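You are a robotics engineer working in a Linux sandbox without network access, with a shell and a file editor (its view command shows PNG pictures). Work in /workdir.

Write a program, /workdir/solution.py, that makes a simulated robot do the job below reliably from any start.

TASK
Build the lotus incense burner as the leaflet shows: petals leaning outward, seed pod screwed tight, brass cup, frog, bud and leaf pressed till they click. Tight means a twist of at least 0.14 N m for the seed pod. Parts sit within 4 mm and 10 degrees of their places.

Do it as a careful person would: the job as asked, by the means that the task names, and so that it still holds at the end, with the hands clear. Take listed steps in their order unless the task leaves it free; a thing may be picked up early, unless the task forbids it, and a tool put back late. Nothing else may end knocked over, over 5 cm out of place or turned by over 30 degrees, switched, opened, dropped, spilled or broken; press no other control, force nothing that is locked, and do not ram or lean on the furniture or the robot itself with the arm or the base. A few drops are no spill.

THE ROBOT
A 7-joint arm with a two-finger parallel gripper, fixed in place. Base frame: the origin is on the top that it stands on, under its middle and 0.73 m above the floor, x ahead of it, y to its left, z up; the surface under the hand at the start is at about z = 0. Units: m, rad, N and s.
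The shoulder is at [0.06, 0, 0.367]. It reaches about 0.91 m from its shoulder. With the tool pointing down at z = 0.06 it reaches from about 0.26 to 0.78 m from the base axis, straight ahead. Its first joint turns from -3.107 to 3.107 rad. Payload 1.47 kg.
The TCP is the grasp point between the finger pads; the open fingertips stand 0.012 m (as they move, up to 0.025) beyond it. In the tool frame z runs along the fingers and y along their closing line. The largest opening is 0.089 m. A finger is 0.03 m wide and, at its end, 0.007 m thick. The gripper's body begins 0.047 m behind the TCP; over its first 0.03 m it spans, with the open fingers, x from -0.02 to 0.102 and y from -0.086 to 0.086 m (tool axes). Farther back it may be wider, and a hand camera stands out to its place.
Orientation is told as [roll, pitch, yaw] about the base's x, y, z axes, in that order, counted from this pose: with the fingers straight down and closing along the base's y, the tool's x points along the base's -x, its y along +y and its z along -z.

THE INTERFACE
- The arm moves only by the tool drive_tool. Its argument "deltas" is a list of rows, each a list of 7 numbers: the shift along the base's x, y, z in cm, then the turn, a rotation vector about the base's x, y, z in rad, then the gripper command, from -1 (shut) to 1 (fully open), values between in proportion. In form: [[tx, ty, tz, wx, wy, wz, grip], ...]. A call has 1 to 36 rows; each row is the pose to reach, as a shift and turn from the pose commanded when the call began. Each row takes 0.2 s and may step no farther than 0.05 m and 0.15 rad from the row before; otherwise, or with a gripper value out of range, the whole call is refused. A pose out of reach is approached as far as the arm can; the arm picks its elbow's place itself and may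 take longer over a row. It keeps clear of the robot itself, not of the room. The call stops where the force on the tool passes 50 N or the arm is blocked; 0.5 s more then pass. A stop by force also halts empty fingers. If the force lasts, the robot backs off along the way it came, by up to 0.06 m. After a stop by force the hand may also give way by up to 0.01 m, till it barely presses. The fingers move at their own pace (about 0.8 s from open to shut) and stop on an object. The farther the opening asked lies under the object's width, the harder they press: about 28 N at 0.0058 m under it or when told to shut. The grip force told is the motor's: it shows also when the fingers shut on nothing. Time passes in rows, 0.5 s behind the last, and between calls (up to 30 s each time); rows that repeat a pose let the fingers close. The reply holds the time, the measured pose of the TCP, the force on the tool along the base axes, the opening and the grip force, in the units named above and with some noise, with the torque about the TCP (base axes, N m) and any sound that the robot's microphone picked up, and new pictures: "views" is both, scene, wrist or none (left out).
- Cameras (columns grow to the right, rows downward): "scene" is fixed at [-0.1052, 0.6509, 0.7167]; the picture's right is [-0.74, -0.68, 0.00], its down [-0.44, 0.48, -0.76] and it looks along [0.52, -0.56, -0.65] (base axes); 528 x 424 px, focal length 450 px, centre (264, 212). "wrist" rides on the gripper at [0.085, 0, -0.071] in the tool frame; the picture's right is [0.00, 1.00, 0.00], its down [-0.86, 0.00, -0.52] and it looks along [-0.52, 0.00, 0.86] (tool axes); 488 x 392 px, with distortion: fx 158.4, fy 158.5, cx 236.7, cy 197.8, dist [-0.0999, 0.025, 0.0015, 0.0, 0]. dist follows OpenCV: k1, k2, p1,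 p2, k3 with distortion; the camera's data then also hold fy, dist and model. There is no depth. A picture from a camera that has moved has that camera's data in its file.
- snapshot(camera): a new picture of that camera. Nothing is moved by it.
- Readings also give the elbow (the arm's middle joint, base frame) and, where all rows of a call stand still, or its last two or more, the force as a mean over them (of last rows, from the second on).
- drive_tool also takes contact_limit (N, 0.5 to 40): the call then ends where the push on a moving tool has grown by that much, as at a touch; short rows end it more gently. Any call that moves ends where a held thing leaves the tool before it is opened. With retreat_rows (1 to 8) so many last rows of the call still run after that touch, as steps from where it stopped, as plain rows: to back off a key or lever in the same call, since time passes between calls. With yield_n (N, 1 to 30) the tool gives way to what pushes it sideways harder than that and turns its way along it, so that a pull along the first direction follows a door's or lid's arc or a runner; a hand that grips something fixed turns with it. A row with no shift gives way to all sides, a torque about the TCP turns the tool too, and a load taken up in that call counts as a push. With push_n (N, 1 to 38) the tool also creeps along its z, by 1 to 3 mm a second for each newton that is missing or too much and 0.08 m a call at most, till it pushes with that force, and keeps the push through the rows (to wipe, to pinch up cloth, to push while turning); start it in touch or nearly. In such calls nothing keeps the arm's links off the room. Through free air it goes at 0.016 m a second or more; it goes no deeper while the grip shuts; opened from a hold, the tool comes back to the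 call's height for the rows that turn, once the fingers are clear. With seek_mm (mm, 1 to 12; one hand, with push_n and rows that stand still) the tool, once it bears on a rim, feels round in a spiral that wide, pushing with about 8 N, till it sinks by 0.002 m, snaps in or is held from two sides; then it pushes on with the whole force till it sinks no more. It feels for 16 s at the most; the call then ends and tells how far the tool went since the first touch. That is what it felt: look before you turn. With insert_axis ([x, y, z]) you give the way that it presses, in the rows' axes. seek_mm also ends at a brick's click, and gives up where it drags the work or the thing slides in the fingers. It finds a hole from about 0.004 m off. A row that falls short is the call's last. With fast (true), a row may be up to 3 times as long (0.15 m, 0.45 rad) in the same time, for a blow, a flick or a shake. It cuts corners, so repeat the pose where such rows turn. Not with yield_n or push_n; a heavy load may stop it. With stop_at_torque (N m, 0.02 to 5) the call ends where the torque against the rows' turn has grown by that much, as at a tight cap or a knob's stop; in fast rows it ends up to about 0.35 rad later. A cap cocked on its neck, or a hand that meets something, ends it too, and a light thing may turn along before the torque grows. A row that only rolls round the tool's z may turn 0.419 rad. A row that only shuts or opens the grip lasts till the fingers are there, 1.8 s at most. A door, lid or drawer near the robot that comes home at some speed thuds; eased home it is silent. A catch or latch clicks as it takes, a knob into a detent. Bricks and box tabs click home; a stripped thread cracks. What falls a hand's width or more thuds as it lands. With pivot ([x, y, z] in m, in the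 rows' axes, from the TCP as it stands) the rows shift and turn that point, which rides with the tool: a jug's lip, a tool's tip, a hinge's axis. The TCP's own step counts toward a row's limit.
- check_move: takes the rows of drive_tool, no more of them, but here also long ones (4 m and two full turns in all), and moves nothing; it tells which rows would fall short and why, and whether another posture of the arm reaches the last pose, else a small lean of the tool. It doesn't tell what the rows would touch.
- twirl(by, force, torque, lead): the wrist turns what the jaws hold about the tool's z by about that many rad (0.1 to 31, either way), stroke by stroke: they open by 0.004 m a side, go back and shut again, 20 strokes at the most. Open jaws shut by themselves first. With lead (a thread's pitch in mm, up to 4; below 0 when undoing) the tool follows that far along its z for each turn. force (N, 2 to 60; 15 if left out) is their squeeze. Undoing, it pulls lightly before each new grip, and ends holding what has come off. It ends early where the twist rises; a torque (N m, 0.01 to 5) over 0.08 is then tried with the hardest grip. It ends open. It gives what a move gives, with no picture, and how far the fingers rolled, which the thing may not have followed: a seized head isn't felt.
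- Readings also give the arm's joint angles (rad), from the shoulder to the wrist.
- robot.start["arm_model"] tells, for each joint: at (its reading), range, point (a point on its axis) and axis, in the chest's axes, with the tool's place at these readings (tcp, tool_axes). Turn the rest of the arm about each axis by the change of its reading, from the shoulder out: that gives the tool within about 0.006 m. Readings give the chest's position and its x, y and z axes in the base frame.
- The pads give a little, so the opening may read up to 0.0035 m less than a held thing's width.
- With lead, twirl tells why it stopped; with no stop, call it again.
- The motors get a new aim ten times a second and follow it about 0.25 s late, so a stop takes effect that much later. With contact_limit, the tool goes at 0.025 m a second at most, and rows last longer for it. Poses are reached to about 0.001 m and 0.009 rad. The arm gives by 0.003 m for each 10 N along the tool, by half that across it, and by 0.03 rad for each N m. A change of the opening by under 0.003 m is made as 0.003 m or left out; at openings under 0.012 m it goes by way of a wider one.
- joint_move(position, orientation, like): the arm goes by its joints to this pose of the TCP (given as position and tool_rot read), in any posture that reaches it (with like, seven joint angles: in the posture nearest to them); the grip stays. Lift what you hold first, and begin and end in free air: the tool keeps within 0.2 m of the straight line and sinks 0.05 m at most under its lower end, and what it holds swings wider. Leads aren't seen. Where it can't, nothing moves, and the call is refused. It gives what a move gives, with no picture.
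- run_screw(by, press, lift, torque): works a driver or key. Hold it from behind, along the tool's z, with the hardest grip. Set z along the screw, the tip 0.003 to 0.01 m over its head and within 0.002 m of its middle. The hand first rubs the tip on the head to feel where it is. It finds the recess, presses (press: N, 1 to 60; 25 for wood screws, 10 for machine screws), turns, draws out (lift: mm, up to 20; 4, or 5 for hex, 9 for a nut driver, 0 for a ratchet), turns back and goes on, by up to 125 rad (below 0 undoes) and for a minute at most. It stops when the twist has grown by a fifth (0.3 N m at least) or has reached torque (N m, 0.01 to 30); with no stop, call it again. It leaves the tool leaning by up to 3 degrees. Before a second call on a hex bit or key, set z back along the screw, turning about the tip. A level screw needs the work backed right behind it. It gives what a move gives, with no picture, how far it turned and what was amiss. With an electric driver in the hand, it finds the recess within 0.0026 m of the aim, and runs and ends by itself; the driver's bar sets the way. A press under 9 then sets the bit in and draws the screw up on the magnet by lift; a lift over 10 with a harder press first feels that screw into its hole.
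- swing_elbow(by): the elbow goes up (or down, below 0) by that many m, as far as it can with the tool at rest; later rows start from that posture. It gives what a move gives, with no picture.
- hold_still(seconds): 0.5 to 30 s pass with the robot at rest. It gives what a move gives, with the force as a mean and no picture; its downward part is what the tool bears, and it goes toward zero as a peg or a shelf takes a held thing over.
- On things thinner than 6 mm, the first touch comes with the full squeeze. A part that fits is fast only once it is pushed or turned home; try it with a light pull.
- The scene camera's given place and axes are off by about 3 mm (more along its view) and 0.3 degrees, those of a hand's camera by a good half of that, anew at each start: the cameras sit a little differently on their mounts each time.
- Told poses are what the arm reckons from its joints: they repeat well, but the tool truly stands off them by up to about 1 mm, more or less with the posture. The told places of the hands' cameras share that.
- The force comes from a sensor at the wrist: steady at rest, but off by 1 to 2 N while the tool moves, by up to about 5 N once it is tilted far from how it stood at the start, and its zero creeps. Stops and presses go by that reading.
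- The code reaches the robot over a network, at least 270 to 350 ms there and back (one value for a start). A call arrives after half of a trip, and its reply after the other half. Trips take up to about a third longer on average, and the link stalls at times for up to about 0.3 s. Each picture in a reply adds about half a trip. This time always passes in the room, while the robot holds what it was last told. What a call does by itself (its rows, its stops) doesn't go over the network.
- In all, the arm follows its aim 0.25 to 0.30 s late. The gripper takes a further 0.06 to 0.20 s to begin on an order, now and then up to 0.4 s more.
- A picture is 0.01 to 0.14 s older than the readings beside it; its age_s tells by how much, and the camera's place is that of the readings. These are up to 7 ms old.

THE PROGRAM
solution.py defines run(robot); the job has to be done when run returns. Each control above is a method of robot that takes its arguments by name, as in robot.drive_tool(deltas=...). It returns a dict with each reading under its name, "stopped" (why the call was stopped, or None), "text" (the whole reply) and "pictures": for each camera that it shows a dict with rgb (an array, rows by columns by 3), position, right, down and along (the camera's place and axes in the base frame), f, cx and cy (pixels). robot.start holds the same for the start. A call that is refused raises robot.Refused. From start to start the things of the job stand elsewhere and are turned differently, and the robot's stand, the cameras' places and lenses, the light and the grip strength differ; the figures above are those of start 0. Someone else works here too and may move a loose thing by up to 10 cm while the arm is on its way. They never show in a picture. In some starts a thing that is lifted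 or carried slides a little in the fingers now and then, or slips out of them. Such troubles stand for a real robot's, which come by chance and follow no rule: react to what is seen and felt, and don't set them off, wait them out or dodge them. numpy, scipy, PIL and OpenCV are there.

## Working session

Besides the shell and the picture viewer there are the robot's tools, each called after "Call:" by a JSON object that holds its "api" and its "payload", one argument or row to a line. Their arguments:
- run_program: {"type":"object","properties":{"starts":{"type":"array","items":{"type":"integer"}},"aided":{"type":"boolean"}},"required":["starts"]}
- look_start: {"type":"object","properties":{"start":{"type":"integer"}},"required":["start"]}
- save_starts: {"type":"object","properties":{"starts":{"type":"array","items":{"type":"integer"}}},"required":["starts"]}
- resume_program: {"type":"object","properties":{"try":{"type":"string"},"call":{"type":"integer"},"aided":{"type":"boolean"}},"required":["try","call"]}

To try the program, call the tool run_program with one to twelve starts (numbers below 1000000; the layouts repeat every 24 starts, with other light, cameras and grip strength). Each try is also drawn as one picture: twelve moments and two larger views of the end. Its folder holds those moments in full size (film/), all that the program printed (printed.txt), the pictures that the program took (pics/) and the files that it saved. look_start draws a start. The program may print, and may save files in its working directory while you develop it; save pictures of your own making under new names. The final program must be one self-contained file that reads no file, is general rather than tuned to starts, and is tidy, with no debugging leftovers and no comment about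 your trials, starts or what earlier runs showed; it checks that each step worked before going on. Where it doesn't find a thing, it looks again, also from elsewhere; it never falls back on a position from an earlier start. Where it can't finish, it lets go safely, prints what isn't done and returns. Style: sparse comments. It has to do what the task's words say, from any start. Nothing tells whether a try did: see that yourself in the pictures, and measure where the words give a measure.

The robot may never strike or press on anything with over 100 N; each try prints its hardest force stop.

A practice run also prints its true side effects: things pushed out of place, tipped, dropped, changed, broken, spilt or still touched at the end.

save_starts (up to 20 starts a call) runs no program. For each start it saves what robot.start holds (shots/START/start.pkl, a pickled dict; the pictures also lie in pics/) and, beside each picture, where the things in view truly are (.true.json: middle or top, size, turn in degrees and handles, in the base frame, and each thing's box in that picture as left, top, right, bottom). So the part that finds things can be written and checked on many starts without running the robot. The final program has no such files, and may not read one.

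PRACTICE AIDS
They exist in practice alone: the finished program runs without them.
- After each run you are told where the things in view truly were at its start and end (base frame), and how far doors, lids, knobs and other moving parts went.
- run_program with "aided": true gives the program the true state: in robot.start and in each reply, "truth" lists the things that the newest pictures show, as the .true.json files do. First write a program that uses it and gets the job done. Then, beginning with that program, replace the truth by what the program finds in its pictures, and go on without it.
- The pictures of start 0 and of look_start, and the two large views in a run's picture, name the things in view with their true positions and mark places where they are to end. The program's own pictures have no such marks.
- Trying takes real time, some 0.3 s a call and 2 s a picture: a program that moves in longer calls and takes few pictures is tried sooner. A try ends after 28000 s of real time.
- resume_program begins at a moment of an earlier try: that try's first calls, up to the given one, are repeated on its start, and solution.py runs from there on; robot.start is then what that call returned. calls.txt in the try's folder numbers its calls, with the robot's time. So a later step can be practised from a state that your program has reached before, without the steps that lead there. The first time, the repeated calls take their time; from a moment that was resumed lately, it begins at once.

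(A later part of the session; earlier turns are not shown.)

Call:
{"api": "run_program", "payload": {
  "starts": [78,79,80,81,82,83,84,85,86,87]
}}

```text
start 78: the program ran to its end; ended at 2311 s after 1066 calls; force stops 0; side effects: none; picture: runs/031_start78/film.png
truly, at the start (base frame, m): lotus leaf dish middle [0.294, -0.191, 0.028], turned -139.0 degrees; small pink petal middle [0.106, -0.265, 0.039], turned -45.0 degrees; small pink petal middle [-0.132, -0.22, 0.005], turned -62.0 degrees; small pink petal middle [0.281, -0.573, 0.005], turned -76.0 degrees; small pink petal middle [0.011, -0.525, 0.005], turned -168.0 degrees; small pink petal middle [0.17, -0.484, 0.005], turned 172.0 degrees; large white petal middle [0.521, 0.078, 0.037], turned -44.0 degrees; large white petal middle [0.235, 0.122, 0.006], turned -162.0 degrees; large white petal middle [0.418, -0.029, 0.037], turned -44.0 degrees; large white petal middle [0.397, 0.2, 0.006], turned 100.0 degrees; large white petal middle [0.498, -0.054, 0.037], turned -44.0 degrees; incense cone middle [-0.08, -0.315, 0.017], turned -174.0 degrees; seed pod middle [0.199, -0.371, 0.041], turned 45.0 degrees; brass incense cup middle [-0.092, -0.422, 0.01], turned -13.0 degrees; lotus bud middle [0.118, -0.45, 0.066], turned -135.0 degrees; lotus leaf middle [0.604, -0.092, 0.015], turned 173.0 degrees
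truly, at the end (base frame, m): lotus leaf dish middle [0.286, -0.164, 0.028], turned 155.0 degrees; small pink petal middle [0.254, -0.182, 0.06], turned -151.0 degrees; small pink petal middle [0.292, -0.199, 0.06], turned -79.0 degrees; small pink petal middle [0.259, -0.139, 0.06], turned 137.0 degrees; small pink petal middle [0.301, -0.131, 0.06], turned 65.0 degrees; small pink petal middle [0.322, -0.168, 0.06], turned -7.0 degrees; large white petal middle [0.273, -0.1, 0.044], turned 101.0 degrees; large white petal middle [0.333, -0.208, 0.044], turned -43.0 degrees; large white petal middle [0.221, -0.156, 0.044], turned 173.0 degrees; large white petal middle [0.342, -0.132, 0.044], turned 29.0 degrees; large white petal middle [0.259, -0.223, 0.044], turned -115.0 degrees; incense cone middle [0.286, -0.164, 0.105], turned -119.0 degrees; seed pod middle [0.286, -0.164, 0.062], turned -13.0 degrees; brass incense cup middle [0.286, -0.164, 0.086], turned 85.0 degrees; lotus bud middle [0.204, -0.21, 0.072], turned -135.0 degrees; lotus leaf middle [0.304, -0.256, 0.056], turned 173.0 degrees

start 79: the program ran to its end; ended at 2697 s after 935 calls; force stops 2, the hardest at 50 N; side effects: none; picture: runs/031_start79/film.png
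truly, at the start (base frame, m): lotus leaf dish middle [0.287, 0.197, 0.028], turned -90.0 degrees; small pink petal middle [0.361, -0.29, 0.005], turned -138.0 degrees; small pink petal middle [0.312, -0.211, 0.005], turned -162.0 degrees; small pink petal middle [0.531, -0.212, 0.005], turned 8.0 degrees; small pink petal middle [0.234, -0.215, 0.004], turned 167.0 degrees; small pink petal middle [0.442, -0.036, 0.005], turned -98.0 degrees; large white petal middle [0.106, 0.508, 0.006], turned 102.0 degrees; large white petal middle [0.259, 0.449, 0.037], turned -1.0 degrees; large white petal middle [0.1, 0.39, 0.006], turned 51.0 degrees; large white petal middle [0.541, 0.53, 0.006], turned 31.0 degrees; large white petal middle [0.333, 0.411, 0.037], turned -1.0 degrees; incense cone middle [0.453, -0.13, 0.017], turned -156.0 degrees; seed pod middle [0.356, -0.018, 0.041], turned 84.0 degrees; brass incense cup middle [0.439, 0.296, 0.01], turned 78.0 degrees; lotus bud middle [0.345, -0.13, 0.066], turned -96.0 degrees; lotus leaf middle [0.397, 0.517, 0.05], turned -91.0 degrees
truly, at the end (base frame, m): lotus leaf dish middle [0.287, 0.198, 0.028], turned -89.0 degrees; small pink petal middle [0.317, 0.177, 0.06], turned -35.0 degrees; small pink petal middle [0.275, 0.232, 0.06], turned 109.0 degrees; small pink petal middle [0.251, 0.197, 0.06], turned -179.0 degrees; small pink petal middle [0.497, -0.188, 0.004], turned -75.0 degrees; small pink petal middle [0.277, 0.163, 0.06], turned -107.0 degrees; large white petal middle [0.106, 0.508, 0.006], turned 102.0 degrees; large white petal middle [0.259, 0.449, 0.037], turned -1.0 degrees; large white petal middle [0.1, 0.39, 0.006], turned 51.0 degrees; large white petal middle [0.541, 0.53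, 0.006], turned 31.0 degrees; large white petal middle [0.333, 0.411, 0.037], turned -1.0 degrees; incense cone middle [0.453, -0.13, 0.017], turned -156.0 degrees; seed pod middle [0.287, 0.198, 0.062], turned 125.0 degrees; brass incense cup middle [0.287, 0.198, 0.086], turned 73.0 degrees; lotus bud middle [0.345, -0.133, 0.065], turned -96.0 degrees; lotus leaf middle [0.397, 0.517, 0.05], turned -91.0 degrees
Not done: the pink petal and the steps after it.

start 80: the program ran to its end; ended at 2920 s after 1268 calls; force stops 0; side effects: none; picture: runs/031_start80/film.png
truly, at the start (base frame, m): lotus leaf dish middle [0.319, 0.119, 0.028], turned -92.0 degrees; small pink petal middle [0.325, -0.267, 0.005], turned 24.0 degrees; small pink petal middle [0.238, -0.135, 0.039], turned 0.0 degrees; small pink petal middle [0.511, -0.221, 0.005], turned -28.0 degrees; small pink petal middle [0.404, -0.295, 0.005], turned 29.0 degrees; small pink petal middle [0.292, -0.375, 0.005], turned -87.0 degrees; large white petal middle [0.47, 0.42, 0.006], turned 173.0 degrees; large white petal middle [0.352, 0.527, 0.006], turned -9.0 degrees; large white petal middle [0.108, 0.453, 0.006], turned -112.0 degrees; large white petal middle [0.485, 0.484, 0.006], turned -72.0 degrees; large white petal middle [0.321, 0.358, 0.037], turned 0.0 degrees; incense cone middle [0.443, -0.122, 0.017], turned -107.0 degrees; seed pod middle [0.378, -0.075, 0.041], turned 90.0 degrees; brass incense cup middle [0.45, -0.083, 0.01], turned -180.0 degrees; lotus bud middle [0.378, -0.188, 0.066], turned -90.0 degrees; lotus leaf middle [0.093, 0.358, 0.016], turned -102.0 degrees
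truly, at the end (base frame, m): lotus leaf dish middle [0.319, 0.12, 0.028], turned -94.0 degrees; small pink petal middle [0.283, 0.122, 0.06], turned 176.0 degrees; small pink petal middle [0.31, 0.155, 0.06], turned 104.0 degrees; small pink petal middle [0.346, 0.096, 0.06], turned -40.0 degrees; small pink petal middle [0.305, 0.086, 0.06], turned -112.0 degrees; small pink petal middle [0.35, 0.137, 0.06], turned 32.0 degrees; large white petal middle [0.343, 0.18, 0.044], turned 68.0 degrees; large white petal middle [0.247, 0.511, 0.006], turned 2.0 degrees; large white petal middle [0.269, 0.162, 0.044], turned 140.0 degrees; large white petal middle [0.383, 0.115, 0.044], turned -4.0 degrees; large white petal middle [0.263, 0.086, 0.044], turned -148.0 degrees; incense cone middle [0.443, -0.122, 0.017], turned -107.0 degrees; seed pod middle [0.319, 0.12, 0.062], turned 117.0 degrees; brass incense cup middle [0.319, 0.12, 0.086], turned -103.0 degrees; lotus bud middle [0.378, -0.191, 0.065], turned -91.0 degrees; lotus leaf middle [0.093, 0.358, 0.016], turned -102.0 degrees
Not done: the white petal and the steps after it.

start 81: the program ran to its end; ended at 3925 s after 1445 calls; force stops 0; side effects: none; picture: runs/031_start81/film.png
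truly, at the start (base frame, m): lotus leaf dish middle [0.269, 0.04, 0.028], turned -93.0 degrees; small pink petal middle [0.524, -0.269, 0.005], turned -141.0 degrees; small pink petal middle [0.418, -0.332, 0.005], turned 21.0 degrees; small pink petal middle [0.335, -0.333, 0.024], turned 127.0 degrees; small pink petal middle [0.067, -0.347, 0.005], turned -101.0 degrees; small pink petal middle [0.379, -0.266, 0.005], turned 152.0 degrees; large white petal middle [0.232, 0.416, 0.021], turned -66.0 degrees; large white petal middle [0.04, 0.418, 0.006], turned 165.0 degrees; large white petal middle [0.012, 0.247, 0.006], turned -156.0 degrees; large white petal middle [0.271, 0.332, 0.037], turned 0.0 degrees; large white petal middle [0.441, 0.343, 0.006], turned 12.0 degrees; incense cone middle [0.397, -0.2, 0.017], turned -138.0 degrees; seed pod middle [0.319, -0.168, 0.041], turned 86.0 degrees; brass incense cup middle [0.446, -0.364, 0.01], turned -101.0 degrees; lotus bud middle [0.311, -0.281, 0.066], turned -94.0 degrees; lotus leaf middle [0.333, 0.365, 0.05], turned -90.0 degrees
truly, at the end (base frame, m): lotus leaf dish middle [0.27, 0.042, 0.028], turned -93.0 degrees; small pink petal middle [0.3, 0.061, 0.06], turned 33.0 degrees; small pink petal middle [0.234, 0.043, 0.06], turned 177.0 degrees; small pink petal middle [0.257, 0.008, 0.06], turned -111.0 degrees; small pink petal middle [0.261, 0.077, 0.06], turned 105.0 degrees; small pink petal middle [0.298, 0.019, 0.06], turned -39.0 degrees; large white petal middle [0.216, 0.006, 0.044], turned -147.0 degrees; large white petal middle [0.294, 0.102, 0.044], turned 69.0 degrees; large white petal middle [0.287, -0.021, 0.044], turned -75.0 degrees; large white petal middle [0.22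, 0.083, 0.044], turned 141.0 degrees; large white petal middle [0.335, 0.038, 0.044], turned -3.0 degrees; incense cone middle [0.397, -0.2, 0.017], turned -138.0 degrees; seed pod middle [0.27, 0.042, 0.062], turned 117.0 degrees; brass incense cup middle [0.27, 0.042, 0.086], turned -40.0 degrees; lotus bud middle [0.31, -0.282, 0.065], turned -95.0 degrees; lotus leaf middle [0.332, 0.366, 0.05], turned -90.0 degrees
Not done: the frog and the steps after it.

start 82: the program ran to its end; ended at 2597 s after 1000 calls; force stops 0; side effects: none; picture: runs/031_start82/film.png
truly, at the start (base frame, m): lotus leaf dish middle [0.34, 0.183, 0.028], turned -86.0 degrees; small pink petal middle [0.31, -0.254, 0.005], turned -144.0 degrees; small pink petal middle [0.238, -0.085, 0.039], turned 0.0 degrees; small pink petal middle [0.169, -0.19, 0.005], turned -118.0 degrees; small pink petal middle [0.491, -0.043, 0.005], turned 135.0 degrees; small pink petal middle [0.551, -0.144, 0.005], turned 71.0 degrees; large white petal middle [0.246, 0.519, 0.037], turned 0.0 degrees; large white petal middle [0.032, 0.463, 0.006], turned 86.0 degrees; large white petal middle [0.065, 0.345, 0.006], turned -24.0 degrees; large white petal middle [0.321, 0.482, 0.037], turned 0.0 degrees; large white petal middle [0.321, 0.408, 0.037], turned 0.0 degrees; incense cone middle [0.495, -0.143, 0.017], turned 17.0 degrees; seed pod middle [0.378, -0.025, 0.041], turned 90.0 degrees; brass incense cup middle [0.458, -0.051, 0.01], turned 80.0 degrees; lotus bud middle [0.378, -0.138, 0.066], turned -90.0 degrees; lotus leaf middle [0.475, 0.496, 0.015], turned -113.0 degrees
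truly, at the end (base frame, m): lotus leaf dish middle [0.339, 0.183, 0.028], turned -87.0 degrees; small pink petal middle [0.433, 0.182, 0.014], turned -68.0 degrees; small pink petal middle [0.326, 0.217, 0.06], turned 111.0 degrees; small pink petal middle [0.303, 0.181, 0.06], turned -177.0 degrees; small pink petal middle [0.369, 0.163, 0.06], turned -33.0 degrees; small pink petal middle [0.33, 0.148, 0.06], turned -105.0 degrees; large white petal middle [0.246, 0.519, 0.037], turned 0.0 degrees; large white petal middle [0.032, 0.463, 0.006], turned 86.0 degrees; large white petal middle [0.065, 0.345, 0.006], turned -24.0 degrees; large white petal middle [0.321, 0.482, 0.037], turned 0.0 degrees; large white petal middle [0.321, 0.408, 0.037], turned 0.0 degrees; incense cone middle [0.495, -0.143, 0.017], turned 17.0 degrees; seed pod middle [0.339, 0.183, 0.062], turned 70.0 degrees; brass incense cup middle [0.339, 0.183, 0.086], turned 89.0 degrees; lotus bud middle [0.368, -0.136, 0.065], turned -91.0 degrees; lotus leaf middle [0.475, 0.496, 0.015], turned -113.0 degrees
Not done: the pink petal and the steps after it.

start 83: the program ran to its end; ended at 2116 s after 954 calls; force stops 0; side effects: none; picture: runs/031_start83/film.png
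truly, at the start (base frame, m): lotus leaf dish middle [0.352, 0.091, 0.028], turned -87.0 degrees; small pink petal middle [0.375, -0.368, 0.005], turned 47.0 degrees; small pink petal middle [0.436, -0.103, 0.014], turned 178.0 degrees; small pink petal middle [0.476, -0.306, 0.005], turned 163.0 degrees; small pink petal middle [0.478, -0.27, 0.005], turned -130.0 degrees; large white petal middle [0.215, 0.461, 0.022], turned -101.0 degrees; large white petal middle [0.525, 0.428, 0.006], turned -10.0 degrees; large white petal middle [0.097, 0.429, 0.006], turned 71.0 degrees; large white petal middle [0.136, 0.243, 0.006], turned -7.0 degrees; large white petal middle [0.51, 0.329, 0.006], turned -43.0 degrees; incense cone middle [0.462, -0.347, 0.017], turned 110.0 degrees; seed pod middle [0.378, -0.125, 0.041], turned 90.0 degrees; brass incense cup middle [0.486, -0.189, 0.01], turned -150.0 degrees; lotus bud middle [0.378, -0.238, 0.066], turned -90.0 degrees; lotus leaf middle [0.383, 0.415, 0.05], turned -90.0 degrees; burner frog middle [0.383, 0.29, 0.036], turned -90.0 degrees
truly, at the end (base frame, m): lotus leaf dish middle [0.351, 0.091, 0.028], turned -87.0 degrees; small pink petal middle [0.315, 0.089, 0.06], turned -177.0 degrees; small pink petal middle [0.379, 0.114, 0.06], turned 39.0 degrees; small pink petal middle [0.342, 0.056, 0.06], turned -105.0 degrees; small pink petal middle [0.338, 0.125, 0.06], turned 111.0 degrees; small pink petal middle [0.381, 0.071, 0.06], turned -33.0 degrees; large white petal middle [0.368, 0.154, 0.044], turned 75.0 degrees; large white petal middle [0.374, 0.03, 0.044], turned -69.0 degrees; large white petal middle [0.3, 0.05, 0.044], turned -141.0 degrees; large white petal middle [0.296, 0.126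, 0.044], turned 147.0 degrees; large white petal middle [0.416, 0.095, 0.044], turned 3.0 degrees; incense cone middle [0.351, 0.091, 0.105], turned 128.0 degrees; seed pod middle [0.351, 0.091, 0.062], turned 114.0 degrees; brass incense cup middle [0.351, 0.091, 0.086], turned -151.0 degrees; lotus bud middle [0.43, 0.04, 0.072], turned -4.0 degrees; lotus leaf middle [0.424, 0.15, 0.056], turned -69.0 degrees

start 84: the program ran to its end; ended at 2148 s after 987 calls; force stops 1, the hardest at 143 N; side effects: none; picture: runs/031_start84/film.png
truly, at the start (base frame, m): lotus leaf dish middle [0.336, 0.065, 0.028], turned -90.0 degrees; small pink petal middle [0.47, -0.125, 0.005], turned -52.0 degrees; small pink petal middle [0.515, -0.27, 0.005], turned -163.0 degrees; small pink petal middle [0.282, -0.367, 0.005], turned -98.0 degrees; small pink petal middle [0.344, -0.333, 0.005], turned 102.0 degrees; small pink petal middle [0.127, -0.353, 0.005], turned -143.0 degrees; large white petal middle [0.109, 0.315, 0.006], turned -160.0 degrees; large white petal middle [0.272, 0.336, 0.037], turned 4.0 degrees; large white petal middle [0.356, 0.242, 0.024], turned 113.0 degrees; large white petal middle [0.154, 0.52, 0.006], turned 75.0 degrees; large white petal middle [0.349, 0.304, 0.037], turned 4.0 degrees; incense cone middle [0.465, 0.251, 0.017], turned 58.0 degrees; seed pod middle [0.378, -0.125, 0.041], turned 90.0 degrees; brass incense cup middle [0.539, -0.166, 0.01], turned 45.0 degrees; lotus bud middle [0.378, -0.238, 0.066], turned -90.0 degrees; lotus leaf middle [0.429, 0.43, 0.025], turned 128.0 degrees
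truly, at the end (base frame, m): lotus leaf dish middle [0.335, 0.064, 0.028], turned -90.0 degrees; small pink petal middle [0.324, 0.03, 0.06], turned -108.0 degrees; small pink petal middle [0.299, 0.064, 0.06], turned 180.0 degrees; small pink petal middle [0.364, 0.043, 0.06], turned -36.0 degrees; small pink petal middle [0.324, 0.099, 0.06], turned 108.0 degrees; small pink petal middle [0.364, 0.085, 0.06], turned 36.0 degrees; large white petal middle [0.4, 0.064, 0.044], turned 0.0 degrees; large white petal middle [0.282, 0.026, 0.044], turned -144.0 degrees; large white petal middle [0.356, 0.126, 0.044], turned 72.0 degrees; large white petal middle [0.283, 0.103, 0.044], turned 144.0 degrees; large white petal middle [0.355, 0.002, 0.044], turned -72.0 degrees; incense cone middle [0.336, 0.064, 0.105], turned 11.0 degrees; seed pod middle [0.335, 0.064, 0.062], turned 114.0 degrees; brass incense cup middle [0.335, 0.064, 0.086], turned 166.0 degrees; lotus bud middle [0.411, 0.009, 0.072], turned -3.0 degrees; lotus leaf middle [0.411, 0.119, 0.056], turned 7.0 degrees

start 85: the program ran to its end; ended at 2972 s after 1041 calls; force stops 4, the hardest at 50 N; side effects: none; picture: runs/031_start85/film.png
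truly, at the start (base frame, m): lotus leaf dish middle [0.325, 0.089, 0.028], turned -88.0 degrees; small pink petal middle [0.244, -0.326, 0.004], turned 132.0 degrees; small pink petal middle [0.274, -0.386, 0.005], turned -152.0 degrees; small pink petal middle [0.322, -0.139, 0.039], turned -6.0 degrees; small pink petal middle [0.485, -0.273, 0.005], turned 110.0 degrees; large white petal middle [0.246, 0.419, 0.037], turned 0.0 degrees; large white petal middle [0.131, 0.465, 0.006], turned 149.0 degrees; large white petal middle [0.139, 0.339, 0.006], turned 8.0 degrees; large white petal middle [0.321, 0.382, 0.037], turned 0.0 degrees; large white petal middle [0.321, 0.308, 0.037], turned 0.0 degrees; incense cone middle [0.473, 0.059, 0.017], turned 79.0 degrees; seed pod middle [0.394, -0.12, 0.041], turned 84.0 degrees; brass incense cup middle [0.459, -0.128, 0.01], turned 37.0 degrees; lotus bud middle [0.383, -0.233, 0.066], turned -96.0 degrees; lotus leaf middle [0.462, 0.374, 0.015], turned -114.0 degrees; burner frog middle [0.383, 0.29, 0.036], turned -90.0 degrees
truly, at the end (base frame, m): lotus leaf dish middle [0.325, 0.09, 0.028], turned -88.0 degrees; small pink petal middle [0.274, -0.368, 0.004], turned 133.0 degrees; small pink petal middle [0.289, 0.089, 0.06], turned -178.0 degrees; small pink petal middle [0.355, 0.07, 0.06], turned -34.0 degrees; small pink petal middle [0.313, 0.124, 0.06], turned 110.0 degrees; small pink petal middle [0.315, 0.055, 0.06], turned -106.0 degrees; large white petal middle [0.246, 0.419, 0.037], turned 0.0 degrees; large white petal middle [0.131, 0.465, 0.006], turned 149.0 degrees; large white petal middle [0.139, 0.339, 0.006], turned 8.0 degrees; large white petal middle [0.321, 0.382, 0.037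], turned 0.0 degrees; large white petal middle [0.321, 0.308, 0.037], turned 0.0 degrees; incense cone middle [0.473, 0.059, 0.017], turned 79.0 degrees; seed pod middle [0.325, 0.09, 0.062], turned 119.0 degrees; brass incense cup middle [0.325, 0.09, 0.086], turned 98.0 degrees; lotus bud middle [0.381, -0.232, 0.065], turned -96.0 degrees; lotus leaf middle [0.462, 0.374, 0.015], turned -114.0 degrees
Not done: the pink petal and the steps after it.

start 86: the program ran to its end; ended at 2502 s after 1136 calls; force stops 0; side effects: none; picture: runs/031_start86/film.png
truly, at the start (base frame, m): lotus leaf dish middle [0.318, 0.076, 0.028], turned 178.0 degrees; small pink petal middle [0.514, -0.135, 0.005], turned 76.0 degrees; small pink petal middle [0.409, -0.323, 0.005], turned 142.0 degrees; small pink petal middle [0.446, -0.237, 0.005], turned -164.0 degrees; small pink petal middle [0.127, -0.257, 0.005], turned 172.0 degrees; small pink petal middle [0.463, -0.385, 0.005], turned -27.0 degrees; large white petal middle [0.042, 0.423, 0.006], turned 101.0 degrees; large white petal middle [0.458, 0.428, 0.006], turned 87.0 degrees; large white petal middle [0.246, 0.271, 0.037], turned 0.0 degrees; large white petal middle [0.521, 0.481, 0.006], turned 107.0 degrees; large white petal middle [0.166, 0.311, 0.006], turned -98.0 degrees; incense cone middle [0.463, -0.073, 0.017], turned 6.0 degrees; seed pod middle [0.378, -0.125, 0.041], turned 90.0 degrees; brass incense cup middle [0.578, -0.156, 0.01], turned 61.0 degrees; lotus bud middle [0.378, -0.238, 0.066], turned -90.0 degrees; lotus leaf middle [0.383, 0.415, 0.05], turned -90.0 degrees
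truly, at the end (base frame, m): lotus leaf dish middle [0.318, 0.076, 0.028], turned 178.0 degrees; small pink petal middle [0.352, 0.087, 0.06], turned 16.0 degrees; small pink petal middle [0.338, 0.046, 0.06], turned -56.0 degrees; small pink petal middle [0.295, 0.047, 0.06], turned -128.0 degrees; small pink petal middle [0.319, 0.112, 0.06], turned 88.0 degrees; small pink petal middle [0.284, 0.088, 0.06], turned 160.0 degrees; large white petal middle [0.379, 0.054, 0.044], turned -20.0 degrees; large white petal middle [0.358, 0.127, 0.044], turned 52.0 degrees; large white petal middle [0.255, 0.058, 0.044], turned -164.0 degrees; large white petal middle [0.282, 0.13, 0.044], turned 124.0 degrees; large white petal middle [0.316, 0.011, 0.044], turned -92.0 degrees; incense cone middle [0.317, 0.076, 0.105], turned 125.0 degrees; seed pod middle [0.318, 0.076, 0.062], turned -98.0 degrees; brass incense cup middle [0.318, 0.076, 0.086], turned 146.0 degrees; lotus bud middle [0.26, 0.002, 0.072], turned -67.0 degrees; lotus leaf middle [0.37, -0.002, 0.056], turned -141.0 degrees

start 87: the program ran to its end; ended at 2499 s after 1051 calls; force stops 0; side effects: none; picture: runs/031_start87/film.png
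truly, at the start (base frame, m): lotus leaf dish middle [0.29, 0.183, 0.028], turned -83.0 degrees; small pink petal middle [0.213, -0.015, 0.039], turned 1.0 degrees; small pink petal middle [0.352, -0.214, 0.005], turned 5.0 degrees; small pink petal middle [0.542, -0.092, 0.005], turned 62.0 degrees; small pink petal middle [0.253, -0.258, 0.005], turned -169.0 degrees; small pink petal middle [0.454, -0.102, 0.005], turned 57.0 degrees; large white petal middle [0.567, 0.469, 0.006], turned 26.0 degrees; large white petal middle [0.254, 0.446, 0.037], turned -1.0 degrees; large white petal middle [0.101, 0.441, 0.006], turned -41.0 degrees; large white petal middle [0.451, 0.441, 0.006], turned -153.0 degrees; large white petal middle [0.184, 0.547, 0.016], turned 2.0 degrees; incense cone middle [0.422, 0.023, 0.017], turned -35.0 degrees; seed pod middle [0.353, -0.021, 0.041], turned 91.0 degrees; lotus bud middle [0.354, -0.135, 0.066], turned -89.0 degrees; lotus leaf middle [0.392, 0.513, 0.05], turned -91.0 degrees; burner frog middle [0.389, 0.389, 0.036], turned -91.0 degrees
truly, at the end (base frame, m): lotus leaf dish middle [0.29, 0.183, 0.028], turned -83.0 degrees; small pink petal middle [0.322, 0.165, 0.06], turned -29.0 degrees; small pink petal middle [0.316, 0.207, 0.06], turned 43.0 degrees; small pink petal middle [0.275, 0.215, 0.06], turned 115.0 degrees; small pink petal middle [0.254, 0.178, 0.06], turned -173.0 degrees; small pink petal middle [0.283, 0.147, 0.06], turned -101.0 degrees; large white petal middle [0.233, 0.214, 0.044], turned 151.0 degrees; large white petal middle [0.243, 0.138, 0.044], turned -137.0 degrees; large white petal middle [0.318, 0.124, 0.044], turned -65.0 degrees; large white petal middle [0.302, 0.246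, 0.044], turned 79.0 degrees; large white petal middle [0.355, 0.191, 0.044], turned 7.0 degrees; incense cone middle [0.291, 0.183, 0.105], turned 57.0 degrees; seed pod middle [0.29, 0.183, 0.062], turned 129.0 degrees; brass incense cup middle [0.29, 0.183, 0.086], turned -28.0 degrees; lotus bud middle [0.372, 0.137, 0.072], turned -134.0 degrees; lotus leaf middle [0.359, 0.246, 0.056], turned -152.0 degrees
```

```bash
cd /workdir
for s in 78 79 80 81 82 83 84 85 86 87; do echo $s $(grep -c . runs/031_start$s/log.txt) $(grep "^! .*advance\|^! .*recover" runs/031_start$s/log.txt | cut -d' ' -f5- | cut -c1-45| sed 's/[0-9]\+/N/g' | sort | uniq -c | sort -rn | tr -s ' ' | tr '\n' ';') ; done; grep -n -i "stopped on\|force" runs/031_start{84,79,85}/log.txt | cut -c1-200 | head; grep -v "joint_move\|drive_tool$\|check_move" runs/031_start84/calls.txt | head -8
```

```text
78 412 2 the white petal does not go in; 1 the leaf does not go in; 1 the brass cup is not where it was; 1 the brass cup has moved;
79 599 11 the pink petal is not where it was; 1 the fingers closed to N mm, not on the pink ; 1 the arm fell short;
80 401 14 no grip on the white petal; 8 the white petal is not where it was; 5 the hand met something;
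81 395 3 the place is out of reach; 2 the robot refuses (it found no way there; not;
82 338 8 the pink petal is not where it was; 7 no grip on the pink petal; 1 the pink petal slipped out; 1 the pink petal does not go in; 1 the grip is out of reach;
83 353 1 the white petal does not go in;
84 468 2 the leaf does not go in; 1 the arm was stopped on its way;
85 844 6 the pink petal is not where it was; 3 the fingers closed to N mm, not on the pink ; 1 the fingers closed to N mm, not on the brass ; 1 the brass cup is not where it was;
86 398 1 the white petal does not go in; 1 the seed pod is not where it was; 1 the seed pod has moved; 1 the fingers closed to N mm, not on the pink ; 1 the arm was stopped on its way;
87 377 1 the white petal does not go in; 1 the arm fell short;
runs/031_start84/log.txt:284:     the wrist leant on something, up to 28 N stops so far: 1, the hardest at 143 N stopped: the force on the tool passed its limit at 143 N (the readings are from after t
runs/031_start84/log.txt:285:! #343 c853 advance the arm was stopped on its way
66 189.2 s twirl
67 230.1 s twirl
68 244.4 s twirl
```

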